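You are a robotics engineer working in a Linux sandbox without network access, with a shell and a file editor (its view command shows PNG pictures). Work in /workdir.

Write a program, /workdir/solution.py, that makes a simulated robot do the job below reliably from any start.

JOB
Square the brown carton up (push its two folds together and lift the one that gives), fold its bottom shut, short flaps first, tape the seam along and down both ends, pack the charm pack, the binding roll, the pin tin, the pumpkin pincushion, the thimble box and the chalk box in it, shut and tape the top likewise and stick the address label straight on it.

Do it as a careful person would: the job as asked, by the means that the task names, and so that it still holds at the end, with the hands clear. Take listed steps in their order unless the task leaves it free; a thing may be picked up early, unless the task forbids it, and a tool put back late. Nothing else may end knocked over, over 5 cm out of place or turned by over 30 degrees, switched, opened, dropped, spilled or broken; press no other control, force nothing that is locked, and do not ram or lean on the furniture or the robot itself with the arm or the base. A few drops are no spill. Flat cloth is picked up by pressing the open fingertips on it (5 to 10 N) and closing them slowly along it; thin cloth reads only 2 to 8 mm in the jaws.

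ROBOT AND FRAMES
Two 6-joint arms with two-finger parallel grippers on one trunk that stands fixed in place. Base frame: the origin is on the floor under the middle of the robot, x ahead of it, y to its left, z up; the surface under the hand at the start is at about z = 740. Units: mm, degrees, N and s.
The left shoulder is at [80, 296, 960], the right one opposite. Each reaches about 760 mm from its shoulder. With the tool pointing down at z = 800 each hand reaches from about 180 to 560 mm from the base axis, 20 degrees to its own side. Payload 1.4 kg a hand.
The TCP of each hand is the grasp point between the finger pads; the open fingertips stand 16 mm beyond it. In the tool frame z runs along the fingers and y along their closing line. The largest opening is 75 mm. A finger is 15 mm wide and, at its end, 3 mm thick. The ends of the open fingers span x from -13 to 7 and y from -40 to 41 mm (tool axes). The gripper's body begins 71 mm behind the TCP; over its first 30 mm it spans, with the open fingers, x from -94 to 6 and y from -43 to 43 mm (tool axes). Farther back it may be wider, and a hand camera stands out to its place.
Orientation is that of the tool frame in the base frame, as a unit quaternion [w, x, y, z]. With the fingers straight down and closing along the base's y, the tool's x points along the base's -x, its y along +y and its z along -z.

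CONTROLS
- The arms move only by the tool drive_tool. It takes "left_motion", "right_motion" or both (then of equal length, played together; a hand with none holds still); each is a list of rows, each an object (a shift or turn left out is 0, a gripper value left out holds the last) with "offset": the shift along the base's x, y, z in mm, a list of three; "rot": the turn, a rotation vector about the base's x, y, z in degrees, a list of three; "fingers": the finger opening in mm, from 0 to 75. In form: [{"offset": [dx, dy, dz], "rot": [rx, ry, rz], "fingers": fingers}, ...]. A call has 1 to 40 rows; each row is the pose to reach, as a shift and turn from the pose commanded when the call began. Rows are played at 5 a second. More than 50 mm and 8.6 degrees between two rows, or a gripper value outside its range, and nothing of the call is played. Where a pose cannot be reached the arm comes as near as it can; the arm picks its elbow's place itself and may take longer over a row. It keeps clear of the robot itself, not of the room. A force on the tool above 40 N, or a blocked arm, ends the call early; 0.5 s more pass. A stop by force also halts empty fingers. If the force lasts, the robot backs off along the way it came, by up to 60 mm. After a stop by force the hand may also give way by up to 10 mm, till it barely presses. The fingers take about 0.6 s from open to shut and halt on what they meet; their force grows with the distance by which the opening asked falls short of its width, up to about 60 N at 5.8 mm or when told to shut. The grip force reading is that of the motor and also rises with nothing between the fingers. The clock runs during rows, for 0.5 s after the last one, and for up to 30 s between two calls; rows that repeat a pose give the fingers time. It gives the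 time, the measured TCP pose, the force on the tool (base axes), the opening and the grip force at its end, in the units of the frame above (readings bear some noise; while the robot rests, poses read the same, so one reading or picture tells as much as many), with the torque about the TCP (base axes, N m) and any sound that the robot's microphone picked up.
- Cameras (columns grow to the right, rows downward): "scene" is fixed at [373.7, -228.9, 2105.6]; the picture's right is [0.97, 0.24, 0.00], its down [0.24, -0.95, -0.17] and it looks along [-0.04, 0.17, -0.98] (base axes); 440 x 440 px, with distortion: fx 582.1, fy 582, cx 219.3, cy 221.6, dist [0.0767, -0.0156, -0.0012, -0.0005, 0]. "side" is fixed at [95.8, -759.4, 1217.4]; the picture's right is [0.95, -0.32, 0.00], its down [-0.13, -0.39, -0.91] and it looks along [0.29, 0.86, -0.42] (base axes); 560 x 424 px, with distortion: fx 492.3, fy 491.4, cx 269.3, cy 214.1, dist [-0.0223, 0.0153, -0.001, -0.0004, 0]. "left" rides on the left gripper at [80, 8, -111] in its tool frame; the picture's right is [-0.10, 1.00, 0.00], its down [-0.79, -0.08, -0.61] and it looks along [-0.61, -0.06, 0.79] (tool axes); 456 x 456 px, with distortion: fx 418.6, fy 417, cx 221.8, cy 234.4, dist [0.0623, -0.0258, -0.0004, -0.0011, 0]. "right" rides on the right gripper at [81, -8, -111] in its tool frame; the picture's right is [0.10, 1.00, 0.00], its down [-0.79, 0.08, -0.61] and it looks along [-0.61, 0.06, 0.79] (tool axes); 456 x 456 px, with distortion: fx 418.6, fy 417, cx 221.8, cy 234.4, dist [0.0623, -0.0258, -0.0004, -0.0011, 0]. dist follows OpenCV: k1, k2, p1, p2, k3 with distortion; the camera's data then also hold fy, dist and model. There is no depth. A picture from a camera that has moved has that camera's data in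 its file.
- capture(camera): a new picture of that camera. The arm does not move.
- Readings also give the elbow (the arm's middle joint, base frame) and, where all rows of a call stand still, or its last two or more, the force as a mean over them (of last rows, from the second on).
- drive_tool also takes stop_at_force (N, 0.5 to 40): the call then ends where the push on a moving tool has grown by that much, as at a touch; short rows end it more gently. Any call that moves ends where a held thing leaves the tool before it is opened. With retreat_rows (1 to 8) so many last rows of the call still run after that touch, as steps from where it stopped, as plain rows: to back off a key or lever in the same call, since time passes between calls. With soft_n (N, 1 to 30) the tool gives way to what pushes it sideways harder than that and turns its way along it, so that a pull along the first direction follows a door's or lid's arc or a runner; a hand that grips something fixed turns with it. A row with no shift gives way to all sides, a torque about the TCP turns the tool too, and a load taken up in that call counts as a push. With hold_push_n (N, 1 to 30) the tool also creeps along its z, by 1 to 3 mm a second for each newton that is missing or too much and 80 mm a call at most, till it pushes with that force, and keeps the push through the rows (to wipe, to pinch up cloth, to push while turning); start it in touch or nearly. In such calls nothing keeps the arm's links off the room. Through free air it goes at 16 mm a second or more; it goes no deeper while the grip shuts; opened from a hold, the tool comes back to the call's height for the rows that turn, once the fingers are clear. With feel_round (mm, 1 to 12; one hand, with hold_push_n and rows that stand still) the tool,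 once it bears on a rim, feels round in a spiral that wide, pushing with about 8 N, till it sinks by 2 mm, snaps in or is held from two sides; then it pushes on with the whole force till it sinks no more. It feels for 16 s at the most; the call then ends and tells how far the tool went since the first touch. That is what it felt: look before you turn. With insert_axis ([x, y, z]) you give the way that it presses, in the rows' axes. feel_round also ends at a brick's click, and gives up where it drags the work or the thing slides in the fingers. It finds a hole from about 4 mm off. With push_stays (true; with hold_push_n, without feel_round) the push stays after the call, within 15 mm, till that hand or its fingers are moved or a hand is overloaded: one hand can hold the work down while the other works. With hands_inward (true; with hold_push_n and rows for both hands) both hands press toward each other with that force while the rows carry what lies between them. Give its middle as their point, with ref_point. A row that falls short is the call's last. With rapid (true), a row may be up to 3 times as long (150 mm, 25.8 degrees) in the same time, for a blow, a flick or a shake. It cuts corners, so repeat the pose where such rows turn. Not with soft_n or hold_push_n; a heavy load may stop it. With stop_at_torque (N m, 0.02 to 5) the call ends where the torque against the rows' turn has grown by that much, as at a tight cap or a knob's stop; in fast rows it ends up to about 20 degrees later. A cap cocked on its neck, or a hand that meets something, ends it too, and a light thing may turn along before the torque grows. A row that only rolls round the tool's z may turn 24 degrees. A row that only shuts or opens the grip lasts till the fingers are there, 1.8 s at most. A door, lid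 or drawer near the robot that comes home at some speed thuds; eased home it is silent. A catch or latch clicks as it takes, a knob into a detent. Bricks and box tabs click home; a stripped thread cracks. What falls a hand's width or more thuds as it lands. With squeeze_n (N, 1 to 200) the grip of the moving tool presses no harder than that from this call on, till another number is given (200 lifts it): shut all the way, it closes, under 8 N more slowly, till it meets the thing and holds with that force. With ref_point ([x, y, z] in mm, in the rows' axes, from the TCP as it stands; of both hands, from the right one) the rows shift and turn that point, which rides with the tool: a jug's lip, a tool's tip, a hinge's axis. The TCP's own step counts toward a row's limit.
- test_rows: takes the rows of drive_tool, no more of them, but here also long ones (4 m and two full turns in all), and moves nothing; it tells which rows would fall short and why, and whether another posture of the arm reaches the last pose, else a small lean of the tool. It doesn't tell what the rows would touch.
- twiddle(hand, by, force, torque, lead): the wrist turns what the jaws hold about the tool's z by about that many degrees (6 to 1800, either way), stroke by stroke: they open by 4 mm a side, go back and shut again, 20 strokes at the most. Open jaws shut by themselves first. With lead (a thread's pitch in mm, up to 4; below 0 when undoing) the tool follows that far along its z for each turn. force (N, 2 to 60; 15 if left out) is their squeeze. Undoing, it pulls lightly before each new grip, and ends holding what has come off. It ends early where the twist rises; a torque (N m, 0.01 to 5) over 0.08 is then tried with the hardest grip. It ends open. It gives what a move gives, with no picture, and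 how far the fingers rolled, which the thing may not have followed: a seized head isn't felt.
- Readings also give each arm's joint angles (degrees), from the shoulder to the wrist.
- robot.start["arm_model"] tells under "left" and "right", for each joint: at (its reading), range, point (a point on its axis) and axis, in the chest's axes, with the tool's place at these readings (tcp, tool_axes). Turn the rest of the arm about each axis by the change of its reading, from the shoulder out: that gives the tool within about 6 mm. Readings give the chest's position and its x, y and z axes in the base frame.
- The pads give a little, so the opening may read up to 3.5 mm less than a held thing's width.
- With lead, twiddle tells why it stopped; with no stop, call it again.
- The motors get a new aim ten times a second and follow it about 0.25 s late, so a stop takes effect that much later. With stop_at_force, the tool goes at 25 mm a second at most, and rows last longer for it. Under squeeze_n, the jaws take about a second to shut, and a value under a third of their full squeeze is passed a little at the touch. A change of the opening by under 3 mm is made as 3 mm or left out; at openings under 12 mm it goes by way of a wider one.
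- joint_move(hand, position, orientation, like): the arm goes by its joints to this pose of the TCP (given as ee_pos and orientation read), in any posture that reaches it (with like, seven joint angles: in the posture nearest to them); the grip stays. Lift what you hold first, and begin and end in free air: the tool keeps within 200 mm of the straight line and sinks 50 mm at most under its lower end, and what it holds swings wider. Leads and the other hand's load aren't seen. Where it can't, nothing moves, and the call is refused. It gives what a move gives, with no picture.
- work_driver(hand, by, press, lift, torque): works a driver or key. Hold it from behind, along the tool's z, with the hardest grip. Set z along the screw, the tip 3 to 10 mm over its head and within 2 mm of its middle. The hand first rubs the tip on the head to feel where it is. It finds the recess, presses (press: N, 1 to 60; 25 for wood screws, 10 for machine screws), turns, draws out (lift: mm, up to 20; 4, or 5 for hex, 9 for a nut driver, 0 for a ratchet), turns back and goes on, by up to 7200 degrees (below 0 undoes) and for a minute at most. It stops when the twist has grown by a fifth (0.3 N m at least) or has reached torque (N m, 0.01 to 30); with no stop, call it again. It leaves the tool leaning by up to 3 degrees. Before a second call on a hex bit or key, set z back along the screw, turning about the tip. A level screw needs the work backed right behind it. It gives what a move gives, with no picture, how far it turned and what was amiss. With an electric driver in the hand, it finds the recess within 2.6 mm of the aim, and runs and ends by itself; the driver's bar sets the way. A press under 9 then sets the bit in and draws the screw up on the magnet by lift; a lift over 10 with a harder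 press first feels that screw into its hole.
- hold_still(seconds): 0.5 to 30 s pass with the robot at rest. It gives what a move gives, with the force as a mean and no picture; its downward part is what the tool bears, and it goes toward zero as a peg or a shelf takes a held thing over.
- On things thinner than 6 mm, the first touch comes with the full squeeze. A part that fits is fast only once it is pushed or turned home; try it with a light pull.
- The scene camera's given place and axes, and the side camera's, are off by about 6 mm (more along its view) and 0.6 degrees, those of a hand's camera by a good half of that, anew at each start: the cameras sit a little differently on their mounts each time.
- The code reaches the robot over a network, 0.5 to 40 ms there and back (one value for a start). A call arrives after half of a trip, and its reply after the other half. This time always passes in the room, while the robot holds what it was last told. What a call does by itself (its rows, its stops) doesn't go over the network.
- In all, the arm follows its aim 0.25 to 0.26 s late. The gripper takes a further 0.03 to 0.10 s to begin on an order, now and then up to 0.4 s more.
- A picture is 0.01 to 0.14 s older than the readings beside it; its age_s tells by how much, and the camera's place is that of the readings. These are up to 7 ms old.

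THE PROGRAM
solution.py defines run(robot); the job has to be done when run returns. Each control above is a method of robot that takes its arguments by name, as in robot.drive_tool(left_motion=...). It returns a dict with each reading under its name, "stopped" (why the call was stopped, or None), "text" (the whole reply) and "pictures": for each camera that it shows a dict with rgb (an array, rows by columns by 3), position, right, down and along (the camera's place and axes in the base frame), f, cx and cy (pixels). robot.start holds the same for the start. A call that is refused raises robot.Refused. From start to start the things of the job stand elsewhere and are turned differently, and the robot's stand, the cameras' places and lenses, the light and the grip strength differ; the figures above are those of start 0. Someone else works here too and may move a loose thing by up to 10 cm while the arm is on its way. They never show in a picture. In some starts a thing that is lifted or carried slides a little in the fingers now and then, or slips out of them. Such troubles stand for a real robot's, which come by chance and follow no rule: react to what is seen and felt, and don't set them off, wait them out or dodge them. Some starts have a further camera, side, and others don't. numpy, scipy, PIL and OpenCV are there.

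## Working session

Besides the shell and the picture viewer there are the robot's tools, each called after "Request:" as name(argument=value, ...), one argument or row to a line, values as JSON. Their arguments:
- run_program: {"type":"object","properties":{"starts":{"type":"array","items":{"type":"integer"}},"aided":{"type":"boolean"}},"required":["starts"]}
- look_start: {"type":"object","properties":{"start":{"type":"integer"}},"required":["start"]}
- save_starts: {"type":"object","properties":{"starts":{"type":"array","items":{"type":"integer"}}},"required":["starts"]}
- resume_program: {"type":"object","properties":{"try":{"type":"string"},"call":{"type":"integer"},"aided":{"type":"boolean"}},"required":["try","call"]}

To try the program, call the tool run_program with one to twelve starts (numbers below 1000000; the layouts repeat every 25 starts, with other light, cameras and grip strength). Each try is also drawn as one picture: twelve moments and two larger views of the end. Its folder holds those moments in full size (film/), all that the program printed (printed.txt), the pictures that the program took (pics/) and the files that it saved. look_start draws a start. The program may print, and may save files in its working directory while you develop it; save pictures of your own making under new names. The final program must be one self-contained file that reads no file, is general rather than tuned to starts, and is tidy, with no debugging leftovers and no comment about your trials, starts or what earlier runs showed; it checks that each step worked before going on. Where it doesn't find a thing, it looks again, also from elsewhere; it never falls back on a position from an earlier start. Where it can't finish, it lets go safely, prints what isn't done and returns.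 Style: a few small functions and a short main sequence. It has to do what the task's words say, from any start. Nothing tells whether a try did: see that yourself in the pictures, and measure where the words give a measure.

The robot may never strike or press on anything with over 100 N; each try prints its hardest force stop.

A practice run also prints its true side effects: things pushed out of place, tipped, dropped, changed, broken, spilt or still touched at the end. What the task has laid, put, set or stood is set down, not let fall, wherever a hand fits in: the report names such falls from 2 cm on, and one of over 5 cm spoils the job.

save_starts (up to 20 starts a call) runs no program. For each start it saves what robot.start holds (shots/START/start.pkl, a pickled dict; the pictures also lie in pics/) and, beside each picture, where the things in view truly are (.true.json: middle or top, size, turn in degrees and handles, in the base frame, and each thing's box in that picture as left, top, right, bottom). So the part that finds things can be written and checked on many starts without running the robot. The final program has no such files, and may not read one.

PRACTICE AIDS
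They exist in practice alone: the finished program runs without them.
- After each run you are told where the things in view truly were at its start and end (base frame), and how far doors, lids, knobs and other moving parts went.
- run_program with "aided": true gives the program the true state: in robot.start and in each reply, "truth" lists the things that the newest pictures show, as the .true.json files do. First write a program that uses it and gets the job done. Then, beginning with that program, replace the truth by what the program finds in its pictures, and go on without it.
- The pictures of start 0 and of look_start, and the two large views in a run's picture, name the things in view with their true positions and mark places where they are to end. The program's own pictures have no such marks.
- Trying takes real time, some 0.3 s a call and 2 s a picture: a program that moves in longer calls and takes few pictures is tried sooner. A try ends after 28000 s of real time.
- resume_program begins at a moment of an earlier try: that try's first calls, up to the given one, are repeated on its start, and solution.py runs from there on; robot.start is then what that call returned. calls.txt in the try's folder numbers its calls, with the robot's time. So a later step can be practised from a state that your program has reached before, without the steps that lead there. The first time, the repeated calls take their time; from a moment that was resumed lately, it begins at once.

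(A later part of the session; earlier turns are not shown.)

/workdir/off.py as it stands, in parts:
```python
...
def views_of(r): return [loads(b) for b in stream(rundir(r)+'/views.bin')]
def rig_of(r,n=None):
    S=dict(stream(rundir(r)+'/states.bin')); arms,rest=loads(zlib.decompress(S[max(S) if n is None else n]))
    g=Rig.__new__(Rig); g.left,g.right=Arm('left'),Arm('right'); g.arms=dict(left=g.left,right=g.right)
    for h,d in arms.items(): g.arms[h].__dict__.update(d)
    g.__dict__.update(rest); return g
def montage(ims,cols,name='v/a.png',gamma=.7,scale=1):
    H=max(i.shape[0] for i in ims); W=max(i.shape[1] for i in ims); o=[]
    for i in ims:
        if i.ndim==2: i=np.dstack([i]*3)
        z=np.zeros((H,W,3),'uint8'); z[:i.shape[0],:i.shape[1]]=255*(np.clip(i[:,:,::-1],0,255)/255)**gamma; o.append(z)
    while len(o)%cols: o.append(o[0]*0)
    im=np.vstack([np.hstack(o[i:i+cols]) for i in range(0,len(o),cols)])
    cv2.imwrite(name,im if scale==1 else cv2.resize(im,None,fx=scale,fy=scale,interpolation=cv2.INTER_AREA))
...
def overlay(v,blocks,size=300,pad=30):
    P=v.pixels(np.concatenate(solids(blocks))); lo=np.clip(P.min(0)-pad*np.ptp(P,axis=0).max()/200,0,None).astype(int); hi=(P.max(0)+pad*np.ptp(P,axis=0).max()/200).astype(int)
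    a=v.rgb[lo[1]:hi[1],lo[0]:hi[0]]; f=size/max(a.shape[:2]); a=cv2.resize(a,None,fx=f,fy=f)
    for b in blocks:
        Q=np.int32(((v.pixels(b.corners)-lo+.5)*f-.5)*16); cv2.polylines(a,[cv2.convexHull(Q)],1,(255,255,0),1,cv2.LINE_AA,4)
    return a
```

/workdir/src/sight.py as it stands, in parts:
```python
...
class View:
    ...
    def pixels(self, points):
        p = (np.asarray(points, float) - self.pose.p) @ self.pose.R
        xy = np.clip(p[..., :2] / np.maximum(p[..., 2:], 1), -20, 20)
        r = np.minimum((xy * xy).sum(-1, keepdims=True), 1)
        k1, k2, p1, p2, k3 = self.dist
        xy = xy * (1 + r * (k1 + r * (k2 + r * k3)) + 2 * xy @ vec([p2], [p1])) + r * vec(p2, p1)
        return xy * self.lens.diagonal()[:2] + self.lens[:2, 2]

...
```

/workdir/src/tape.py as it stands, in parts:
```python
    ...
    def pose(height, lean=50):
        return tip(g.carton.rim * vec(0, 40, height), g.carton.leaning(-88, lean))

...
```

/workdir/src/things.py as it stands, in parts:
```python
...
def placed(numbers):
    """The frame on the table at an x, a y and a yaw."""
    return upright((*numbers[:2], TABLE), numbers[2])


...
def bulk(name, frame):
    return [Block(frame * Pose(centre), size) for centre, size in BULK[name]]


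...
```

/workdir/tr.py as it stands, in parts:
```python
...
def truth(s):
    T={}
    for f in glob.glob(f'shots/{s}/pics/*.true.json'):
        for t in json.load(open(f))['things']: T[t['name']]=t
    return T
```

```bash
cd /workdir && ./sm
```

```text
== 108_start201/ 00:00 947 1968.6 s The job is done.
== 108_start204/ 00:00 925 1931.9 s The job is done.
  725 tape  #736: an arm was stopped
== 108_start206/ 00:00 988 2087.6 s The job is done.
== 108_start208/ 00:00 952 1991.9 s The job is done.
== 108_start209/ 00:00 587 1305.5 s Not done: pack the pumpkin pincushion; p
  498 pack pumpkin #506: there is no room to lay the pumpkin pincushion flat
  529 pack pumpkin #529: there is no room to lay the pumpkin pincushion flat
  545 pack pumpkin #545: there is no room to lay the pumpkin pincushion flat
== 108_start210/ 00:00 918 1893.8 s The job is done.
  419 pack charm #445: an arm was stopped
== 108_start211/ 00:00 983 2102.0 s The job is done.
== 108_start212/ 00:00 875 1919.0 s The job is done.
== 108_start213/ 00:00 942 1933.0 s The job is done.
== 108_start214/ 00:00 917 1907.0 s The job is done.
== 108_start215/ 00:00 862 1838.1 s The job is done.
== 108_start216/ 00:00 1061 2212.9 s The job is done.
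  343 tape  #343: the right hand cannot get to [301. -657. 840.]
  362 tape  #371: the right hand cannot get to [291. -617. 840.]
  697 pack chalk #723: an arm was stopped
```

```bash
cd /workdir && grep -n "pumpkin\|pumpk\|TROUBLE\|STEP\|lay flat\|MOVED" runs/108_start209/log.txt | cut -c1-190 | tail -60
```

```text
1:STEP 0 get_ready
5:pumpkin pincushion [510.8 -33.5 0. ] 0.84 0.58
16:pumpkin pincushion [510.5 -33.4 0. ] 0.84 0.58
22:STEP 72 open_flat
29:shift pumpk r [580. -60.] 11.0
30:pumpkin pincushion [510.6 -31.3 0. ] 0.71 0.51
31:shift pumpk r [580. -60.] 11.0
32:#105 took pumpkin pincushion 
43:STEP 142 square_up
47:STEP 161 turn_gun
53:STEP 177 stand_up
57:STEP 192 fold_short_flap 1
65:STEP 222 fold_short_flap 3
73:STEP 253 fold_long_flap 0
78:STEP 282 fold_long_flap 2
82:STEP 304 tape
121:STEP 387 lay_down
128:STEP 405 stand_up
132:STEP 421 pack charm pack
138:STEP 442 pack binding roll
148:STEP 478 pack pin tin
154:STEP 498 pack pumpkin pincushion
155:stow pumpk 6 -6 0 3 0 4.4
156:shift pumpk r [268. -84.] 8.4
157:pumpkin pincushion [582.1 -67.2 0. ] 0.73 0.60
158:shift pumpk r [268. -228.] 8.0
159:#506 took pumpkin pincushion carton[505 -151 792] y-57 t90 RB=89
160:pumpkin pincushion [597.1 -130.8 0. ] 0.57 0.52
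161:shift pumpk r [364. -12.] 10.0
162:pumpkin pincushion [599.7 -131.5 0. ] 0.59 0.36
163:pumpkin pincushion [599.7 -131.5 0. ] 0.59 0.36
164:pumpkin pincushion [585.7 -118.8 197. ] 0.62 0.46
165:lay flat right -1 -1 15 30 -9.0
166:TROUBLE there is no room to lay the pumpkin pincushion flat 
168:STEP 529 pack pumpkin pincushion
169:stow pumpk 6 -6 0 3 0 4.4
170:lay flat right -1 -1 15 30 -9.6
171:TROUBLE there is no room to lay the pumpkin pincushion flat 
173:STEP 545 pack pumpkin pincushion
174:stow pumpk 6 -6 0 3 0 4.4
175:lay flat right -1 -1 15 30 -9.4
176:TROUBLE there is no room to lay the pumpkin pincushion flat 
178:STEP 561 tidy_up
```

```bash
cd /workdir && cat src/carton.py
```

```text
# ---------------------------------------------------------------- the carton

FAR, LEFT, NEAR, RIGHT = range(4)  # its walls and flaps; far and near are the long ones


@dataclasses.dataclass
class Carton:
    """The opened carton. Its rim frame lies in the end that is worked on: z out of it, x through the far wall."""
    rim: Pose
    skew: float = 0  # degrees out of square
    flaps: tuple = (0, 0, 0, 0)  # how far those at the rim are folded in
    foot: float = 0  # and those at the other end

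    def but(self, **changes):
        return dataclasses.replace(self, **changes)

    def folded(self, angles):
        return self.but(flaps=[angles.get(k, angle) for k, angle in enumerate(self.flaps)])

    @property
    def height(self):
        return 104 + 68 * cos(self.foot)

    @property
    def stands(self):
        return self.rim.R[2, 2] > 0.9

    def hinge(self, k):
        """The frame on a flap's crease, with x outward."""
        s = 1 if k < 2 else -1
        if k % 2:
            return self.rim * upright((0, 102 * s, -4), 90 * k + self.skew)
        return self.rim * upright(72 * s * vec(cos(self.skew), sin(self.skew), 0), 90 * k)

    def flap(self, k, angle):
        return self.hinge(k) * Pose(R=rotmat(-angle * Y))

    def blocks(self):
        blocks = []
        for k, angle in enumerate(self.flaps):
            hinge, wide, deep = self.hinge(k), (200, 140)[k % 2], (102, 94)[k % 2]
            blocks += [Block(hinge * Pose(-deep / 2 * Z), (4, wide + 4, deep)),
                       Block(hinge * Pose(R=rotmat(-angle * Y)) * Pose(35 * Z), (4, wide - 2, 70)),
                       Block(hinge * Pose(-deep * Z, rotmat(self.foot * Y)) * Pose(-35 * Z), (4, wide - 2, 70))]
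        return blocks

    def changed(self, numbers):
        """The carton shifted and turned on the table, skewed, and with its flaps folded further."""
        x, y, yaw, skew, *folds = numbers
        middle = self.rim * (-51 * Z)
        sink = 72 * (cos(self.skew + skew) - cos(self.skew)) * self.rim.R[2, 0]
        return self.but(rim=upright(middle + (x, y, sink), yaw) * (self.rim + -middle), skew=self.skew + skew, flaps=np.add(self.flaps, folds).clip(-8, 95))

    def leaning(self, turn, lean):
        """Tool axes that lean from upright toward a heading in the rim frame."""
        return self.rim.R @ rotmat(turn * Z) @ rotmat(-lean * Y) @ DOWN


def believe(g, carton, *doubts):
    g.carton, g.doubts, g.things["carton"] = carton, doubts, carton.blocks()
    return carton


def track(g, *guesses, hands=SIDE, skew=4, bent=(), trust=0.03):
    """Looks at the carton and fits each guess to the pictures, with the flaps that may be bent; gives the best, with some trust in the first."""
    believe(g, *guesses)
    views = []
    for turn, wide, least in ((0, 40, 0.38), (45, 80, 0.3), (-45, 60, 0.25)):
        views += look(g, np.mean(solids(g.things["carton"]), (0, 1)), hands, turn, 450)
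        hidden, fits = solids(g.blocks("carton")), []
        for carton in guesses:
            for spread, grain in (((wide, wide, wide / 3, skew, 0, 0, 0, 0), 3), ((5, 5, 3, skew / 2, *10 * np.isin(range(4), bent)), 0.8)):
                numbers, contrast = fit(views, card, lambda n: solids(carton.changed(n).blocks()), np.zeros(8), spread, hidden, grain)
                carton = carton.changed(numbers)
            fits.append((contrast - trust * len(fits), carton))
        contrast, carton = max(fits, key=lambda pair: pair[0])
        state(g, "track %s skew %.0f flaps %s %s" % (DEV.off(carton), carton.skew, np.round(carton.flaps), ["%.2f" % f[0] for f in fits]))
        if contrast > least:
            return believe(g, carton)
    raise Failed("the carton is not to be seen")


def tube(flat, angle):
    """The carton that lies where the flat one did, with its short walls raised by an angle."""
    return Carton(flat * Pose((-51, 70 - 72 * cos(angle), 2 + 72 * sin(angle)), rotmat(-90 * Y)), angle - 90)


def work_spot(g):
    """The place on the table where both hands can best work on the carton, with its seam toward the left shoulder."""
    fixed = clearance(g, g.blocks("carton", "gun", *GOODS), brink=44)
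    handy = 3 * np.minimum(fixed, 138) + 1.5 * np.minimum(clearance(g, g.things["gun"], brink=200), 135) - away((446, -190))
    place = GRID.reshape(-1, 3)[handy.argmax()]
    return upright(place, heading(shoulder("left") - place) - 94)


def work_space(g):
    """The room that the carton takes as it is stood up and turned over."""
    return [Block(g.spot * Pose(40 * Z), (220, 235, 80))]


# ---------------------------------------------------------------- squaring up

def at_folds(flat, x, lift=0, height=7):
    """The hands at the two folds of the flat carton, the right one on its arc as that fold rises by an angle."""
    left = tip(vec(x, 173, 3.5), rotmat(-39 * X) @ DOWN)
    radius = np.interp(lift, (30, 60), (140, 132))
    right = tip(vec(x, -36 - radius * cos(lift), height + 1.5 + radius * sin(lift)), axes(vec(0, 0.15, -1), Y))
    return dict(left=flat * left, right=flat * right)


def astride(flat, angle):
    """The right hand with its fingers 50 mm apart, one on either side of the raised fold."""
    lean = min(30, 87 - angle / 2)
    slope = min(90 - angle, lean)
    fold = vec(0, -30 - 144 * cos(angle), 5 + 144 * sin(angle))
    return flat * tip(fold + 25 * vec(0, cos(lean) + 2 * sin(lean) * sin(slope) / cos(slope), -sin(lean)), rotmat(lean * X) @ rotmat(-28 * Y) @ DOWN)


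def swept(flat, there):
    """The room that the flat carton takes as it slides to another place, is folded over to the left there and is tipped up."""
    slide = [block for share in (1, 0.6, 0.3) for block in bulk("carton", flat.toward(there, share)) if there is not flat]
    folding = Block(there * Pose(172 * Y, rotmat(27 * X)) * Pose((0, 70, 40)), (242, 140, 80))
    tipping = Block(there * Pose((121, 75, 0), rotmat(-40 * Y)) * Pose((72, 0, 10)), (150, 214, 20))
    return [*slide, folding, tipping]


def plan_squaring(g, flat, reluctance):
    """Where the flat carton is to lie, with some reluctance to move it, where along its folds the hands are to push, and how well that will do."""
    fixed = g.blocks("carton", *GOODS)
    crowding = min(0, apart(g.things["carton"], fixed) - 8)

    def slack(there, x):
        yield ((there * (70 * Y))[0] - 335) / 5
        yield 50 * on_table(g, there * vec((-60, -170, 0), (-60, 185, 0))) - 30
        for lift in (0, 90):
            yield from (room(g.arms[hand], pose + there.R @ (0, 8 * SIDE[hand], 2), 10, fixed) for hand, pose in at_folds(there, x, lift).items())
        *slide, folding, _ = swept(flat, there)
        yield from (apart([block], fixed) - crowding for block in slide)
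        yield apart(g.things["label"], [folding]) + 5

    def rate(option):
        cost, there, x = option
        yield 12 - cost / 50
        yield from (spare * (2.5 if there is flat else 1) for spare in slack(there, x))
        blocks = swept(flat, there)
        yield 12 - cost / 50 - len(in_way(g, blocks)) - np.interp(apart(blocks[-1:], fixed), (-40, -10, 5), (14, 6, 0))
        if there is not flat:
            yield sliding(g, flat, there, fixed)[1]

    places = [placed(numbers) for numbers in itertools.product(range(340, 521, 15), range(-330, -59, 10), range(-8, 21, 4))]
    moves = [(0, flat)] + [(reluctance + np.dot(flat.gap(there), (0.4, 1.5)), there) for there in places]
    options = sorted(((cost + abs(x), there, x) for cost, there in moves for x in (0, -30)), key=lambda option: option[0])
    (_, there, x), rating = best(options, rate)
    log("squaring", np.round(there.p - flat.p)[:2], there.gap(flat)[1], x, rating)
    return there, x, rating


def still_there(g, flat):
    """Makes sure, with the hands over it, that the flat carton has not been moved."""
    shift, contrast = fit([View(g, name) for name in ("scene", *SIDE)], card, lambda n: flat * (FLAT(n) - TABLE * Z), np.zeros(3), (15, 15, 5), solids(g.blocks("carton")), 1.5)
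    log("still", shift, "%.2f" % contrast)
    check(norm(shift) < 14 and contrast > 0.12, "the carton has been moved")


def pull(way):
    """The push of fingertips that slide the flat carton along a way."""
    return 8 * (0.45 * unit(way[-2].p - way[-3].p) - Z)


def sliding(g, flat, there, blocks):
    """The way of each hand as they slide the flat carton to another place, and how well the two keep clear."""
    def rate(arm, others, option):
        number, way = option
        yield 15 - number / 12
        for pose, other in zip(way, others):
            yield room(arm, pose, 50, blocks, g.things["carton"], other)
        yield off_body(arm, arm.command(way[-2], pull(way))) + 2

    ways, worst, others = {}, np.inf, [None] * 8
    for hand, s in SIDE.items():
        tracks = [[flat.toward(there, share) * vec(x, s * y, 11 - s) for share in np.linspace(0, 1, 6)] for y in (110, 70) for x in (-30, -70, 20)]
        options = [[tip(p, attitudes(hand, p, [lean], [turn], [turn])[0]) for p in (track[0] + 40 * Z, *track, track[-1] + 40 * Z)]
                   for lean in (15, 25, 0, 35, 45) for turn in (0, 30, -30) for track in tracks]
        (_, ways[hand]), rating = best(enumerate(options), functools.partial(rate, g.arms[hand], others))
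        worst, others = min(worst, rating), [arm_balls(g.arms[hand], pose, 50) for pose in ways[hand]]
    return ways, worst


def drag(g, flat, there):
    """Slides the flat carton along the table under the open fingertips of both hands."""
    ways, rating = sliding(g, flat, there, g.blocks("carton"))
    log("drag", rating)
    check(rating > -3, "the hands have no room to slide the carton")
    for hand, way in ways.items():
        travel(g, hand, way[0], 50)
    still_there(g, flat)
    g.move(speed=80, **{hand: way[1] for hand, way in ways.items()})
    g.move(push=dict.fromkeys(SIDE, -8 * Z), **{hand: way[1] for hand, way in ways.items()})
    g.move(speed=40, push={hand: pull(way) for hand, way in ways.items()}, **{hand: way[1:-1] for hand, way in ways.items()})
    g.move(push={hand: arm.push + 0.2 * arm.lag.clip(-20, 20) * (X + Y) for hand, arm in g.arms.items()}, left=g.left.goal, right=g.right.goal)
    state(g, "dragged %s %s" % (np.round(g.left.lag), np.round(g.right.lag)))
    g.move(speed=80, **{hand: [g.arms[hand].pose, way[-1]] for hand, way in ways.items()})
    g.left.idle = g.right.idle = True


def raise_fold(g, flat, x, height):
    """Pushes the two folds together and lifts the right one; tells whether it gives, and then the left hand stays at its fold."""
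    across, start = flat.R[:, 1], at_folds(flat, x, 0, height)

    def squeeze(force, *angles):
        g.move(speed=45, push=dict(left=-force * across - (4 + force / 12) * Z, right=force * across),
               left=start["left"], right=[at_folds(flat, x, angle, height)["right"] for angle in angles])
        state(g, "fold %d %.0f" % (angles[-1], g.right.lag @ across))
        return -32 < g.right.lag @ across < 12

    for hand, s in SIDE.items():
        travel(g, hand, start[hand] + 8 * s * across + 70 * Z, 20 * (hand == "right"))
    still_there(g, flat)
    g.move(speed=80, **{hand: start[hand] + 8 * s * across + 8 * Z for hand, s in SIDE.items()})
    push = dict(left=-2 * Z, right=g.right.lag * Z / g.right.give(Z))
    g.move(speed=30, push=push, **{hand: [start[hand] + 8 * s * across, start[hand]] for hand, s in SIDE.items()})
    if squeeze(6, 0) and squeeze(18, 0) and squeeze(18, 12):
        if squeeze(6, 20, 30, 45):
            squeeze(2, 60, 75, 90)
            squeeze(0.5, 70, 50)
            g.move(speed=80, right=[g.right.goal + -45 * across, g.right.goal + (60 * Z - 60 * across)])
            return True
        squeeze(6, 30, 12, 0)
    g.move(speed=80, **{hand: [g.arms[hand].pose + 8 * s * across + lift * Z for lift in (15, 70)] for hand, s in SIDE.items()})
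    g.left.idle = g.right.idle = True
    return False


def move_gun_aside(g, flat):
    """Lays the gun further from the flat carton's right fold; tells whether there was room for that."""
    gun = whereabouts(g, "gun")
    frames = [upright(gun.p + flat.R @ (0, -far, 0), heading(gun.R[:, 0]) + turn) for far in (90, 70, 50, 35) for turn in (0, -10, 10)]
    with contextlib.suppress(NoRoom):
        shift(g, "gun", [frame for frame in frames if apart(bulk("gun", frame), g.blocks("gun")) > 15])
        return True


def open_flat(g):
    """Opens the flat carton part of the way."""
    heights, reluctance = itertools.cycle((7, 5, 9, 4)), 50
    g.carton = None
    for _ in range(10):
        flat, g.spot = locate(g, "carton"), work_spot(g)
        there, x, rating = plan_squaring(g, flat, reluctance)
        if rating < 5 and "gun" not in g.homes and move_gun_aside(g, flat):
            continue
        check(rating > -3, "there is no room to square the carton up")
        if make_room(g, swept(flat, there) + work_space(g)):
            continue
        if there is not flat:
            drag(g, flat, there)
            note(g, "carton", there)
            reluctance += 100
        elif raise_fold(g, flat, x, next(heights)):
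            return check(track(g, tube(flat, 45), tube(flat, 4), hands=["right"], skew=10).skew > -70, "the carton falls flat again")
    raise Failed("the carton does not open")


def square_up(g):
    """Holds the raised fold so far past upright that the carton springs back to square."""
    carton = g.carton
    flat = carton.rim * tube(Pose(), carton.skew + 90).rim.inv()
    first, across = carton.skew + 90, flat.R[:, 1]
    travel(g, "right", astride(flat, first) * Pose(-50 * Z) + -12 * across, 50)
    g.move(speed=60, right=astride(flat, first) + -12 * across)
    g.play(dict(right=[(astride(flat, angle), 2.5 * across - np.interp(angle, (70, 100), (0, 6)) * Z) for angle in np.linspace(first, 100, 12)]))
    g.move(push=dict(right=across - 8 * Z), right=astride(flat, 100), left=g.left.goal)
    state(g, "astride", True)
    g.move(left=[g.left.goal + (15 * across + 30 * Z), g.left.goal + (110 * across + 130 * Z)])
    park(g, "left")
    g.move(speed=60, push=dict(right=-4 * Z), right=[astride(flat, angle) for angle in (115, 130, 139)])
    g.wait(12)
    state(g, "over", True)
    g.move(speed=60, right=[astride(flat, 120), astride(flat, 100) + 40 * Z, astride(flat, 90) + 80 * Z])
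    check(abs(track(g, tube(flat, 88), skew=10).skew) < 6, "the carton does not stay square")


# ---------------------------------------------------------------- folding the flaps

def pinching(carton, k, along, R):
    """The grasp of a flap, in its own frame, by a hand that has these axes while the flap is upright."""
    return carton.flap(k, 0).inv() * tip(carton.flap(k, 0) * vec(0, along, 46 + carton.flaps[k] / 8), R)


def take_flap(g, hand, k, along, R):
    """Grips a flap, to work on it at its crease; gives the hand's pose for any angle of it."""
    carton, arm = g.carton, g.arms[hand]
    grasp = pinching(carton, k, along, R)
    pose = carton.flap(k, carton.flaps[k]) * grasp
    travel(g, hand, pose * Pose(-45 * Z), 45 - carton.flaps[k] / 5)
    g.move(speed=80, **{hand: pose})
    g.grip(rows=4, squeeze=35, **{hand: 0})
    check(1 < arm.width < 6, "the flap is not in the fingers")
    arm.point = grasp.inv() * (along * Y)
    return lambda angle: carton.flap(k, angle) * grasp


def leave_flap(g, hand):
    arm = g.arms[hand]
    g.move(**{hand: arm.pose})
    g.grip(**{hand: 28})
    arm.point = FINGERTIPS
    g.move(speed=80, **{hand: arm.goal * Pose(-55 * Z)})


def bring_back(g):
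    """Slides the standing carton back to the work spot by a long flap, if it has strayed; gives the carton."""
    carton = g.carton
    there = carton.but(rim=g.spot + carton.height * Z)
    if np.all(carton.rim.gap(there.rim) < vec(24, 8)) or min(carton.flaps[::2]) > 65:
        return carton

    def rate(option):
        hand, k, along, R = option
        for each, out in itertools.product((carton, there), (0, 45)):
            pose = each.flap(k, each.flaps[k]) * pinching(carton, k, along, R) * Pose(-out * Z)
            yield room(g.arms[hand], pose, 45, g.blocks("carton"), np.delete(each.blocks(), 3 * k + 1).tolist())

    options = [(hand, k, s * along * (1 - k), carton.leaning(-90 * s, lean)) for hand, s in SIDE.items() for k in (FAR, NEAR)
               for along, lean in ((0, 0), (30, 20), (45, 35), (70, 52), (82, 66), (82, 74)) if lean < 40 or carton.flaps[2 - int(s)] > 60]
    (hand, k, *hold), rating = best(options, rate)
    log("bring back", *carton.rim.gap(there.rim), hand, k, hold[0], rating)
    if rating < 2 and np.all(carton.rim.gap(there.rim) < vec(34, 11)):
        return carton
    check(rating > -4, "no hand can fetch the carton back")
    held = take_flap(g, hand, k, *hold)
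    g.move(speed=50, **{hand: there.rim * carton.rim.inv() * held(carton.flaps[k]) + 2 * Z})
    leave_flap(g, hand)
    return track(g, there)


def fold_short_flap(g, k):
    """Bends a short flap in by the right hand's grip, then pushes it past level with the upper finger till its crease has set."""
    carton, s = bring_back(g), 2 - k
    if carton.flaps[k] > 60:
        return
    held = take_flap(g, "right", k, 20 * s, carton.leaning(carton.skew, 20))

    def pressing(angle, width=48):
        R = held(np.interp(angle, (52, 75, 126), (52, 40, 14))).R
        return tip(carton.flap(k, angle) * vec(2, 20 * s, 47), R) * Pose(-width / 2 * s * Y)

    g.move(spin=25, push=dict(right=-3 * Z), right=[held(angle) for angle in np.linspace(carton.flaps[k], 52, 4)])
    believe(g, carton.folded({k: 25}))
    g.right.point = FINGERTIPS + 24 * s * Y
    g.move(push=dict(right=-6 * Z), right=held(52))
    state(g, "bent", True)
    for angle, width, force in ((55, 32, 6), (70, 48, 4)):
        g.move(push=dict(right=-force * Z), fingers=dict(right=width), right=pressing(angle, width))
    state(g, "opened", True)
    for angle in (85, 100, 112, 125):
        g.lead("right", [pressing(angle)], [-unit(carton.flap(k, angle).R[:, 0] + 2 * Z)])
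        state(g, "crease %d %.0f" % (angle, norm(g.right.push)), angle > 120)
        if norm(g.right.push) < 12:
            believe(g, carton.folded({k: 50}))
    check(g.carton.flaps[k] > 25, "the short flap jams")
    g.wait(12)
    g.move(speed=60, right=[pressing(112), pressing(85), pressing(85) + 75 * Z])
    g.right.point = FINGERTIPS
    check(track(g, carton.folded({k: 72}), carton.folded({k: 10}), trust=0.07).flaps[k] > 60, "the short flap does not stay folded")


def bridge(g):
    """Holds both short flaps down under the backs of the right fingers; gives the pose from which the hand came."""
    carton, keel = g.carton, vec(-52, 0, -13)
    above, *pressing = (Pose(carton.rim * vec(-4, 0, height), rotmat(-15 * carton.rim.R[:, 1]) @ carton.leaning(-90, lean)) * Pose(-keel)
                        for height, lean in ((80, -24), (25, -35), (10, -35), (-4, -35)))
    travel(g, "right", above, 0)
    g.right.point = keel
    g.lead("right", pressing, near=3)
    state(g, "bridge %.0f" % norm(g.right.push), True)
    return above


def fold_long_flap(g, k):
    """Bends a long flap in by the left hand's grip, over the short ones, and holds it till its crease has set."""
    carton = bring_back(g)
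    above = bridge(g) if max(carton.flaps[::2]) < 25 else None
    held = take_flap(g, "left", k, 82 * (1 - k), carton.leaning(-90, 72 if k == FAR else 66))

    def wrist_up(angle):
        """The hand on the flap, with its wrist raised where it would otherwise be aimed at the robot's body."""
        poses = [tip(held(angle) * FINGERTIPS, rotmat(rise * carton.rim.R[:, 0]) @ held(angle).R) for rise in range(0, 19, 3)]
        return max(poses, key=lambda pose: min(4, g.left.margin(pose), off_body(g.left, g.left.command(pose, -8 * Z))))

    g.move(spin=25, push=dict(left=-8 * Z), left=[held(angle) for angle in np.linspace(carton.flaps[k], 38, 3)])
    believe(g, carton.folded({k: 20}))
    state(g, "half", True)
    check(g.left.width < 9, "the long flap jams on the short ones")
    if above:
        g.move(speed=80, right=above)
        g.right.point, g.right.idle = FINGERTIPS, True
    g.move(spin=25, push=dict(left=-8 * Z), left=[wrist_up(53), wrist_up(66), wrist_up(79)])
    state(g, "bent w%d" % g.left.width, True)
    g.wait(15)
    g.move(push=dict(left=-3 * Z), left=[wrist_up(62), held(45)])
    leave_flap(g, "left")
    check(track(g, carton.folded({k: 43}), bent=[k]).flaps[k] > 30, "the long flap does not stay folded")


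# ---------------------------------------------------------------- standing up and turning over

def lay_down(g):
    """Clamps the taped carton between the open left fingers and the right fingertips, and turns it onto its far wall."""
    if g.carton.foot:
        return
    carton, ground, hub = g.carton, g.spot * upright(-20 * X, -12), Pose((-20, 0, -52))
    hubs = [carton.rim * hub, *(ground * Pose((a / 3, 0, 121 * cos(a) + 94 * sin(a) + 3 * sin(2 * a)), rotmat(a * Y)) for a in range(0, 91, 15))]
    turning = [carton.but(rim=frame * hub.inv()).blocks() for frame in hubs]
    choices = dict(left=[(12 - pitch / 2, rotmat(spin * Y) @ axes(-Y, -Z) @ rotmat(pitch * Y)) for spin in range(-75, 31, 15) for pitch in range(0, 21, 5)],
                   right=[(12 * R[:, 2] @ ground.R[:, 1], R) for R in attitudes("right", ground.p, range(32, 91, 8), range(0, 121, 8), range(-105, 106, 15))])

    def way(hand, R):
        stations = [(hubs[0], 135), *((frame, 105) for frame in hubs), (hubs[-1], 135)]
        return [tip(frame * (SIDE[hand] * y * Y), frame.R @ R if hand == "left" else R) for frame, y in stations]

    def rate(hand, option):
        yield option[0]
        for pose, blocks in zip(way(hand, option[1]), [turning[0], *turning, turning[-1]]):
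            yield room(g.arms[hand], pose, 70 * (hand == "left"), g.blocks("carton"), blocks)

    ways = {}
    for hand in SIDE:
        (liking, R), rating = best(choices[hand], functools.partial(rate, hand))
        log("flank", liking, np.round((R if hand == "left" else ground.R.T @ R)[1] * 10), rating)
        check(rating > -3, "there is no room beside the carton")
        ways[hand] = way(hand, R)
        travel(g, hand, ways[hand][0], 70 * (hand == "left"))
    lying = Carton(hubs[-1] * hub.inv() * Pose(-104 * Z, rotmat(180 * Y)), foot=90)
    believe(g, carton, lying)
    g.move(speed=40, **{hand: poses[1] for hand, poses in ways.items()})
    for force, first, last in ((4, 1, 3), (8, 2, 6), (8, 6, -1)):
        push = {hand: -force * s * ground.R[:, 1] for hand, s in SIDE.items()}
        g.move(speed=40, spin=20, push=push, **{hand: poses[first:last] for hand, poses in ways.items()})
        state(g, "rolled", True)
    g.move(speed=60, **{hand: poses[-2:] for hand, poses in ways.items()})
    check(track(g, lying, carton, skew=0).foot, "the carton has not rolled over")


def stand_up(g):
    """Raises the lying carton by its upper flap and stands it on the work spot."""
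    if g.carton.stands:
        return
    carton, body = g.carton, Pose((74, 0, g.carton.height))
    standing = carton.but(rim=g.spot + carton.height * Z)
    start, end = carton.rim * (Pose(R=rotmat(-90 * Y)) * body).inv(), g.spot * Pose(-74 * X)

    def way(pitch, slant, camera):
        R = axes(vec(0, sin(slant), -cos(slant)), camera * vec(0, cos(slant), sin(slant)))

        def hold(ground, tilt, deep=28, ahead=0, below=25):
            """The hand on the flap of the tilted carton, by how deep in and how far below it the lower finger is."""
            edge = ground * Pose(R=rotmat((tilt - 90) * Y)) * body * Pose((72, 0, 70))
            return edge * Pose((-below, 0, -deep), rotmat(ahead * Y)) * tip(25 * X, R)

        return [hold(start, 0, -30, pitch, 12), hold(start, 0, 13, pitch, 16), hold(start, pitch / 2, 21, pitch / 2, 2), hold(start, pitch),
                *(hold(start.toward(end, s) + 32 * Z, pitch + (72 - pitch) * s) for s in (0, 0.33, 0.67, 1)), hold(end + Z, 72),
                hold(end, 90, 30, -18, 29), hold(end, 90, -15, -18, 29)]

    def rate(option):
        hand, pitch, slant, camera = option
        yield 20 - abs(slant) / 8 - (pitch - 30) / 2
        for k, pose in enumerate(way(pitch, slant, camera)):
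            yield room(g.arms[hand], pose, 50, g.blocks("carton"), carton.blocks()[3:] if k < 2 else ())

    (hand, *choice), rating = best(itertools.product(SIDE, (30, 40, 50), range(-70, 71, 10), (1, -1)), rate)
    poses = way(*choice)
    log("stand", hand[0], *choice, rating)
    check(rating > 0, "no hand can raise the carton")
    park(g, OTHER[hand])
    travel(g, hand, poses[0], 50)
    g.move(speed=60, **{hand: poses[1:4]})
    g.grip(rows=4, squeeze=30, **{hand: 0})
    state(g, "gripped", True)
    check(g.arms[hand].width > 1, "the flap is not in the fingers")
    believe(g, standing, carton)
    g.move(speed=80, **{hand: poses[4:9]})
    g.grip(**{hand: 35})
    g.move(speed=60, **{hand: poses[9:]})
    check(track(g, standing, carton).stands, "the carton does not stand")
```

```bash
cd /workdir && cat src/tape.py src/dev.py
```

```text
# ---------------------------------------------------------------- taping

TAPING = Pose((-52, -17, 30), axes(vec(sin(10), 0, -cos(10)), X))  # the grasp of the gun, with the camera over its roll
ROLLER = vec(141, -50, 29)


def heard(g, sound):
    return re.search(rf"\b{sound}\b", g.reply["text"]) is not None


def turn_gun(g):
    """Lays the gun down beside the work spot, turned so that the right hand can grasp it for taping."""
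    def slack(frame):
        yield g.right.margin(frame * TAPING) - 3
        yield apart(bulk("gun", frame), work_space(g))
        yield from reaching(g, "right", "gun", frame, TAPING)

    def rate(frame):
        yield 14 - np.dot(gun.gap(frame), (1 / 40, 1 / 60))
        yield from slack(frame)
        yield 50 * on_table(g, frame * vec((-50, 0, 0), (30, 70, 0), (30, -60, 0))) - 30
        yield apart(bulk("gun", frame), g.blocks("gun")) - 8
        yield best(ways, lambda way: itertools.chain(way[:1], reaching(g, way[1], "gun", frame, way[2])))[1]

    for _ in range(3):
        gun = whereabouts(g, "gun")
        if min(slack(gun)) > -3:
            return
        ways = list(takes(g, "gun", gun))
        frames = [upright(gun.p + (x, y, 0), yaw) for x in range(-160, 121, 20) for y in range(-140, 101, 20) for yaw in range(0, 121, 8)]
        frame, rating = best(frames, rate)
        check(rating > -3, "there is no room to turn the gun")
        log("rest", np.round(frame.p - gun.p)[:2], heading(frame.R[:, 0]), rating)
        shift(g, "gun", [frame])
    raise Failed("the gun cannot be grasped for taping")


def rolling(rim, along, height, turn):
    """The right hand with the gun's roller over the seam; a positive turn lets the handle trail. Either way it points a little to the near side."""
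    past_elbow = np.clip(heading(rim.inv() * shoulder("left")) - 88, 0, 12)
    R = rotmat(np.interp(turn, (-54, 0, 42), (past_elbow, 0, -5)) * Z) @ rotmat(turn * X) @ np.column_stack([-Z, -Y, -X])
    return rim * Pose((0, along, height), R) * Pose(-ROLLER) * TAPING


def roll(g, stations, ahead=0, down=0, speed=40):
    """Takes the roller through some stations with a push, which the left hand backs along the seam; tells whether tape came off."""
    arm, rim = g.right, g.carton.rim
    push, poses = vec(0, ahead, -down), [rolling(rim, *station) for station in stations]
    pushes = dict(right=rim.R @ push, left=g.left.push * Z - 0.7 * ahead * rim.R[:, 1])
    target, steered, ripped = poses[-1] * arm.point, (push == 0) * vec(ahead >= 0, 1, 1), False
    for _ in range(4):
        g.move(speed=speed, spin=25, push=pushes, right=poses, left=g.left.goal)
        ripped, miss = ripped or heard(g, "rip"), (target - arm.pose * arm.point) @ rim.R
        log("roll", stations[-1], np.round(-miss), np.round(arm.force @ rim.R))
        check(norm(miss) < 35, "the roller has left its way")
        if norm(miss * steered) < 4.5:
            break
        poses = [arm.goal + rim.R @ (0.9 * miss * steered)]
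    return ripped


def bear_down(g, force):
    """Holds the carton to the table with the left hand, pressing lightly at first to feel that it is there."""
    for push in (max(6, -g.left.push[2]), force):
        g.move(push=dict(left=-push * Z), left=g.left.goal)
        check(norm(g.left.lag) < 16, "the left hand finds no hold on the carton")


def lift_off(g):
    """Takes the left hand off the carton, parting the fingers first so that their tips come free of the card."""
    g.move(left=g.left.goal)
    g.grip(left=36)
    g.move(left=g.left.goal + g.carton.rim.R @ (0, 32, 28))
    park(g, "left")


def hold_seam(g):
    """Presses both long flaps shut with the left hand, a fingertip on each."""
    def pose(height, lean=50):
        return tip(g.carton.rim * vec(0, 40, height), g.carton.leaning(-88, lean))

    ajar = min(g.carton.flaps[::2]) < 70
    travel(g, "left", pose(75), 75)
    for height, width in ((40, 58), (26, 36), (13, 28), (5, 28)):
        g.lead("left", [pose(height)], near=5)
        state(g, "seam %.0f" % norm(g.left.push))
        check(height > 20 or not ajar or norm(g.left.push) > 2, "the fingers have missed the flaps")
        g.grip(left=width)
    g.move(push=dict(left=g.left.push - 3 * Z), left=max((pose(5, lean) for lean in range(32, 45, 3)), key=lambda steep: min(0, g.left.margin(steep))))
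    bear_down(g, 17)
    state(g, "seam held", True)
    believe(g, g.carton.but(flaps=(90,) * 4), g.carton.but(flaps=(52, 87) * 2))


def hold_aside(g):
    """Holds the carton down on the far side of the seam, clear of the gun's way over its left end."""
    rim, blocks = g.carton.rim, g.things["carton"]
    way = [arm_balls(g.right, rolling(rim, *station), 22) for station in ((60, 14, -54), (115, 14, -54), (113, -45, -54), (120, -45, -35))]
    way = [np.concatenate(column) for column in zip(*way)]
    options = [tip(rim * vec(46, 62, 3), R) for R in attitudes("left", rim.p, range(20, 66, 9), range(-90, 16, 15)) if sticks(R, Z)]

    def rate(pose):
        yield g.left.margin(pose * Pose(-25 * Z) + 10 * Z) + 5
        yield joints("left", pose)[0][2] - 60  # a bent elbow stays clear of the gun's handle
        yield room(g.left, pose, 0, (), blocks)
        yield between([column[16:] for column in arm_balls(g.left, pose, 0)], way)

    pose, rating = best(options, rate)
    log("aside", pose.R[:, 2] @ rim.R * 10, rating)
    travel(g, "left", pose * Pose(-25 * Z) + 10 * Z, 0)
    g.move(speed=50, left=pose)
    bear_down(g, 12)


def lay_tape(g):
    """Rolls tape up the right end of the carton, along the seam and down the left end, and cuts it; tells whether all of it stuck."""
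    travel(g, "right", rolling(g.carton.rim, -140, -20, 42))
    roll(g, [(-122, -42, 42)], speed=60)
    stuck = [roll(g, [(-116, -43, 42), (-116, -41, 42), (-116, -11, 42)], ahead=6.5, speed=20)]
    state(g, "wall", True)
    believe(g, g.carton.but(rim=g.carton.rim * Pose(-g.right.lag @ g.carton.rim.R * Y / 2)), *g.doubts)
    roll(g, [(-119, -10, 42), (-118, 10, 35), (-105, 19, 20), (-90, 17, 5)])
    stuck.append(roll(g, [(-86, 13, 5), (-58, 13, 5)], ahead=1, down=7, speed=30))
    state(g, "mid", True)
    lift_off(g)
    roll(g, [(10, 13, -10), (50, 14, -54)], down=7, speed=30)
    hold_aside(g)
    stuck.append(roll(g, [(92, 14, -54)], down=7))
    state(g, "end", True)
    roll(g, [(98, 16, -54), (113, 16, -54), (122, 10, -54)])
    roll(g, [(123, -10, -54)])
    stuck.append(roll(g, [(115, -10, -54), (115, -12, -54), (115, -43, -54)], ahead=-7, speed=20))
    state(g, "down", True)
    for turn in (-45, -35, -25, -15):
        g.move(spin=25, push=dict(right=g.right.push), right=rolling(g.carton.rim, 115, -44, turn))
        if heard(g, "snap"):
            break
    roll(g, [(117, -44, turn), (140, -44, turn)])
    state(g, "taped %s" % stuck, True)
    lift_off(g)
    return all(stuck)


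def tape(g):
    """Tapes the folded flaps at the rim shut, and lays the gun down where it was taken from."""
    bring_back(g)
    turn_gun(g)
    pick(g, "gun", lambda frame: ("right", TAPING))
    g.right.point = TAPING.inv() * ROLLER
    track(g, g.carton, hands=["left"], skew=1)
    hold_seam(g)
    stuck = lay_tape(g)
    g.right.point = FINGERTIPS
    put(g, "right", g.frames["gun"])
    flaps = track(g, g.carton, *g.doubts, skew=1).flaps
    check(stuck and min(flaps) > 75, "the tape does not hold")

import pickle, re, base64, io, time, zlib
np.set_printoptions(precision=1, suppress=True, linewidth=200)
TRIES = 3; RESUME = None; ARMS = False
class DEV:
    n = 0; g = None; T = {}; views = []; said = []; f = None
def log(*a):
    print(re.sub(r'\[ +', '[', re.sub(' +', ' ', ' '.join('%.1f' % x if isinstance(x, float) else str(x) for x in a))), file=DEV.f, flush=True)
class _Pk(pickle.Pickler):
    def persistent_id(s, o):
        if type(o).__name__ in ('Pose', 'Block', 'View', 'Carton', 'Good', 'Floor', 'Arm', 'Spot') and not isinstance(o, type): return (type(o).__name__, dict(o.__dict__))
class _Up(pickle.Unpickler):
    def persistent_load(s, i):
        o = globals()[i[0]].__new__(globals()[i[0]]); o.__dict__.update(i[1]); return o
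def dumps(o): b = io.BytesIO(); _Pk(b).dump(o); return b.getvalue()
def loads(b): return _Up(io.BytesIO(b)).load()
def keep(g):
    pickle.dump((DEV.n, zlib.compress(dumps(({h: dict(a.__dict__) for h, a in g.arms.items()}, {k: v for k, v in g.__dict__.items() if k not in ('robot', 'arms', 'left', 'right', 'reply', 'views')})))), DEV.st); DEV.st.flush()
class Taped:
    def __init__(s, robot): s.r = robot
    def __getattr__(s, k):
        f = getattr(s.r, k)
        if k in ('start', 'Refused'): return f
        def call(**kw):
            keep(DEV.g) if DEV.g else 0
            r = f(**kw); DEV.n += 1
            DEV.last = {t['name']: t for t in r.get('truth', [])} if k == 'capture' else {}; DEV.T.update(DEV.last); DEV.seen = {n: (t, i) for n, (t, i) in getattr(DEV, 'seen', {}).items() if i > DEV.n - 7}; DEV.seen.update({n: (t, DEV.n) for n, t in DEV.last.items()}); DEV.fresh = {n: t for n, (t, i) in DEV.seen.items()}
            odd = [l for l in r['text'].split('\n') if not l.startswith(('t:', 'left_', 'right_', 'chest', 'left joints', 'right joints', 'taken', 'truth', 'stops so'))]
            if odd or r['stopped']: log('  #%d' % DEV.n, k, r['stopped'], odd)
            return r
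        return call
_rig, _view = Rig.__init__, View.__init__
def _rig2(g, robot):
    DEV.f = open('log.txt', 'w'); DEV.st = open('states.bin', 'wb'); DEV.vf = open('views.bin', 'wb')
    _rig(g, Taped(robot)); DEV.g = g
    if RESUME:
        DEV.n = RESUME[0]
        arms, rest = loads(zlib.decompress(base64.b64decode(RESUME[1])))
        for h, d in arms.items(): g.arms[h].__dict__.update(d)
        g.__dict__.update(rest)
def _view2(v, g, name):
    _view(v, g, name); v.truth = DEV.last; v.n = DEV.n
    pickle.dump(dumps(v), DEV.vf); DEV.vf.flush()
Rig.__init__, View.__init__ = _rig2, _view2
def side(g):
    if 'side' in g.robot.start['pictures'] or RESUME:
        try: g.robot.capture(camera='side')
        except g.robot.Refused: pass
def state(g, tag='', pic=False, show=('brown carton',)):
    if pic: side(g)
    o = []
    for n, t in sorted(DEV.T.items()):
        if 'now' in t: o.append(''.join(w[0] for w in n.split()[2:]).upper()[:2] + '=%d' % t['now'])
        elif n in show: o.append('%s%s y%d t%d' % (n.split()[-1], np.array(t['centre'], int), t['yaw'], t['tilt']))
    a = ' | '.join('%s %s e%s F%s w%.0f' % (h[0], np.round(m.pose * m.point).astype(int), np.round(-m.lag).astype(int), np.round(m.force).astype(int), m.width) for h, m in g.arms.items() if m.goal.gap(PARK[h])[0] > 30)
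    log('#%d' % DEV.n, tag, a if ARMS else '', ' '.join(x for x in o if x not in DEV.said and not x.endswith(('=0', '=1')))); DEV.said = o
def _off(c):
    m = c.rim * (-51 * Z); W = [t['centre'] for n, t in DEV.fresh.items() if n == 'brown carton' or n.endswith('wall')]
    B = np.array([b.pose.p for b in c.blocks()[::3]]); e = [B[cdist([w], B).argmin()] - w for w in W]
    t = DEV.fresh.get('brown carton'); y = heading(c.rim.R[:, 1])
    return '%s yaw %.0f err %s %s' % (np.round(m), y - 90, np.mean(e, 0) if e else '', '%.1f' % wrap(y - t['yaw'], 180) if t else '')
GREEN = {n: vec(-0.13, -0.33, 4.66) for n in ('scene', 'left', 'right')}; View.greens = Rig.greens = GREEN
DEV.off = _off; DEV.fresh = {}

def steps(g, first=0, last=99, tries=True):
    for n, s in list(enumerate([s for v in JOB.values() for s in v] + [(tidy_up,)]))[first:last + 1]:
        if not tries: s[0](g, *s[1:])
        elif not attempt(g, *s): break
```

```bash
cd /workdir && grep -n "pin tin\|charm\|lay flat" runs/106_start195/log.txt runs/107_start202/log.txt | cut -c1-150; ./px 0 0 456 456 1 4 108_209:506-529 | tail -3; cat off.py | head -60
```

```text
runs/106_start195/log.txt:1:STEP 491 pack pin tin
runs/106_start195/log.txt:3:pin tin [583.2 276.8 0. ] 0.03 0.00
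runs/106_start195/log.txt:4:pin tin [331.8 -29.3 0. ] 0.34 0.09
runs/106_start195/log.txt:5:pin tin [321.3 -41.7 51.1] 0.57 0.34
runs/106_start195/log.txt:6:lay flat left -1 -1 45 11.0
runs/106_start195/log.txt:7:pin tin [658.5 243.5 0. ] 0.00 0.01
runs/106_start195/log.txt:8:pin tin [289.2 -30.7 0. ] 0.71 0.38
runs/106_start195/log.txt:9:pin tin [290.1 -38. 22.2] 0.62 0.35
runs/106_start195/log.txt:10:pin tin [545.4 190.1 0. ] 0.10 0.07
runs/106_start195/log.txt:11:pin tin [291.8 -31. 0. ] 0.75 0.73
runs/106_start195/log.txt:12:pin tin [288.8 -36.7 135.4] 0.59 0.30
runs/106_start195/log.txt:13:#516 took pin tin carton[505 -157 792] y-58 t90 BB=90 BW=90 LB=89 LW=89
runs/107_start202/log.txt:1:STEP 535 pack charm pack
runs/107_start202/log.txt:2:stow charm 18 0 0 -2 0 0.8
runs/107_start202/log.txt:3:charm pack [100.1 -900.1 -0.1] -1.00 0.00
runs/107_start202/log.txt:4:charm pack [452.8 -40.3 34.1] 0.66 0.30
runs/107_start202/log.txt:5:charm pack [451.5 -36.8 91.2] 0.51 0.10
runs/107_start202/log.txt:6:charm pack [451.5 -36.8 1.2] 0.51 0.10
runs/107_start202/log.txt:7:charm pack [100.1 -900.1 -0.1] -1.00 0.00
runs/107_start202/log.txt:8:charm pack [456.7 -37.8 31. ] 0.67 0.44
runs/107_start202/log.txt:9:charm pack [462.6 -46.3 192.5] 0.50 0.16
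runs/107_start202/log.txt:10:charm pack [462.6 -46.3 102.5] 0.50 0.16
runs/107_start202/log.txt:11:#548 took charm pack 
# offline access to the sources and to recorded views
import os,glob,sys
os.chdir('/workdir')
exec(''.join(open(f'src/{n}.py').read() for n in 'base plan sight things carton tape goods main dev'.split() if os.path.exists(f'src/{n}.py')))
def log(*a): pass
def stream(f):
    f=open(f,'rb')
    try:
        while 1: yield pickle.load(f)
    except (EOFError,pickle.UnpicklingError): pass
def rundir(r): return glob.glob(f'runs/{r}*')[0] if '_' not in r else r if r.startswith('runs') else f'runs/{r.replace("_","_start")}'
def views_of(r): return [loads(b) for b in stream(rundir(r)+'/views.bin')]
def rig_of(r,n=None):
    S=dict(stream(rundir(r)+'/states.bin')); arms,rest=loads(zlib.decompress(S[max(S) if n is None else n]))
    g=Rig.__new__(Rig); g.left,g.right=Arm('left'),Arm('right'); g.arms=dict(left=g.left,right=g.right)
    for h,d in arms.items(): g.arms[h].__dict__.update(d)
    g.__dict__.update(rest); return g
def montage(ims,cols,name='v/a.png',gamma=.7,scale=1):
    H=max(i.shape[0] for i in ims); W=max(i.shape[1] for i in ims); o=[]
    for i in ims:
        if i.ndim==2: i=np.dstack([i]*3)
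        z=np.zeros((H,W,3),'uint8'); z[:i.shape[0],:i.shape[1]]=255*(np.clip(i[:,:,::-1],0,255)/255)**gamma; o.append(z)
    while len(o)%cols: o.append(o[0]*0)
    im=np.vstack([np.hstack(o[i:i+cols]) for i in range(0,len(o),cols)])
    cv2.imwrite(name,im if scale==1 else cv2.resize(im,None,fx=scale,fy=scale,interpolation=cv2.INTER_AREA))
def pane_pics(views,tone,solids,hidden=(),size=200,n=4):
    P=sorted([Pane(v,tone,solids,hidden,30,.6) for v in views],key=lambda p:-p.sides(solids)[1,1]/max(p.zoom,1))[:n]; o=[]
    for p in P:
        h,w=p.tones.shape; H=p.low+np.round(vec(w,h)/p.zoom).astype(int)
        a=cv2.resize(p.view.rgb[p.low[1]:H[1],p.low[0]:H[0]],(w,h)); b=np.dstack([np.uint8(127+100*p.tones)]*3); f=size/max(h,w)
        c=cv2.resize(p.cover(solids),None,fx=f,fy=f); e=c>cv2.erode(c,disc(1))
        for i in(a,b): i=cv2.resize(i,None,fx=f,fy=f,interpolation=cv2.INTER_AREA); i[e]=(255,255,0) ; o.append(i)
    return o
def overlay(v,blocks,size=300,pad=30):
    P=v.pixels(np.concatenate(solids(blocks))); lo=np.clip(P.min(0)-pad*np.ptp(P,axis=0).max()/200,0,None).astype(int); hi=(P.max(0)+pad*np.ptp(P,axis=0).max()/200).astype(int)
    a=v.rgb[lo[1]:hi[1],lo[0]:hi[0]]; f=size/max(a.shape[:2]); a=cv2.resize(a,None,fx=f,fy=f)
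    for b in blocks:
        Q=np.int32(((v.pixels(b.corners)-lo+.5)*f-.5)*16); cv2.polylines(a,[cv2.convexHull(Q)],1,(255,255,0),1,cv2.LINE_AA,4)
    return aTraceback (most recent call last):
  File "/workdir/./px", line 19, in <module>
    cv2.imwrite('v/a.png',np.vstack([np.hstack(o[i:i+c]) for i in range(0,len(o),c)]))
                          ~~~~~~~~~^^^^^^^^^^^^^^^^^^^^^^^^^^^^^^^^^^^^^^^^^^^^^^^^^^
    return _nx.concatenate(arrs, 0, dtype=dtype, casting=casting)
           ~~~~~~~~~~~~~~~^^^^^^^^^^^^^^^^^^^^^^^^^^^^^^^^^^^^^^^
ValueError: need at least one array to concatenate
```

View /workdir/v/a.png

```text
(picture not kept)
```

```bash
cd /workdir && cat > /tmp/a.py <<'E'
exec(open('/workdir/off.py').read())
V=[v for v in views_of('108_209') if 506<=v.n<=530]
print([(v.n,v.name) for v in V])
g=rig_of('108_209',528)
t=[v.truth['pumpkin pincushion'] for v in V if 'pumpkin pincushion' in v.truth]
print([(x['centre'],x['tilt']) for x in t])
b=bulk('pumpkin pincushion',placed((599,-131,0)))
montage([overlay(v,b,300,200) for v in V[:8] if (v.pixels(b[0].pose.p)>0).all() and (v.pixels(b[0].pose.p)<440).all()],4)
E
python3 /tmp/a.py
```

```text
[(512, 'right'), (513, 'scene'), (515, 'scene'), (517, 'right'), (525, 'left'), (528, 'right'), (529, 'scene')]
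[([610.0, -127.0, 756.0], 0), ([610.0, -127.0, 756.0], 0), ([610.0, -127.0, 756.0], 0), ([610.0, -127.0, 756.0], 0), ([610.0, -127.0, 756.0], 0), ([610.0, -127.0, 756.0], 0), ([610.0, -127.0, 756.0], 0)]
```

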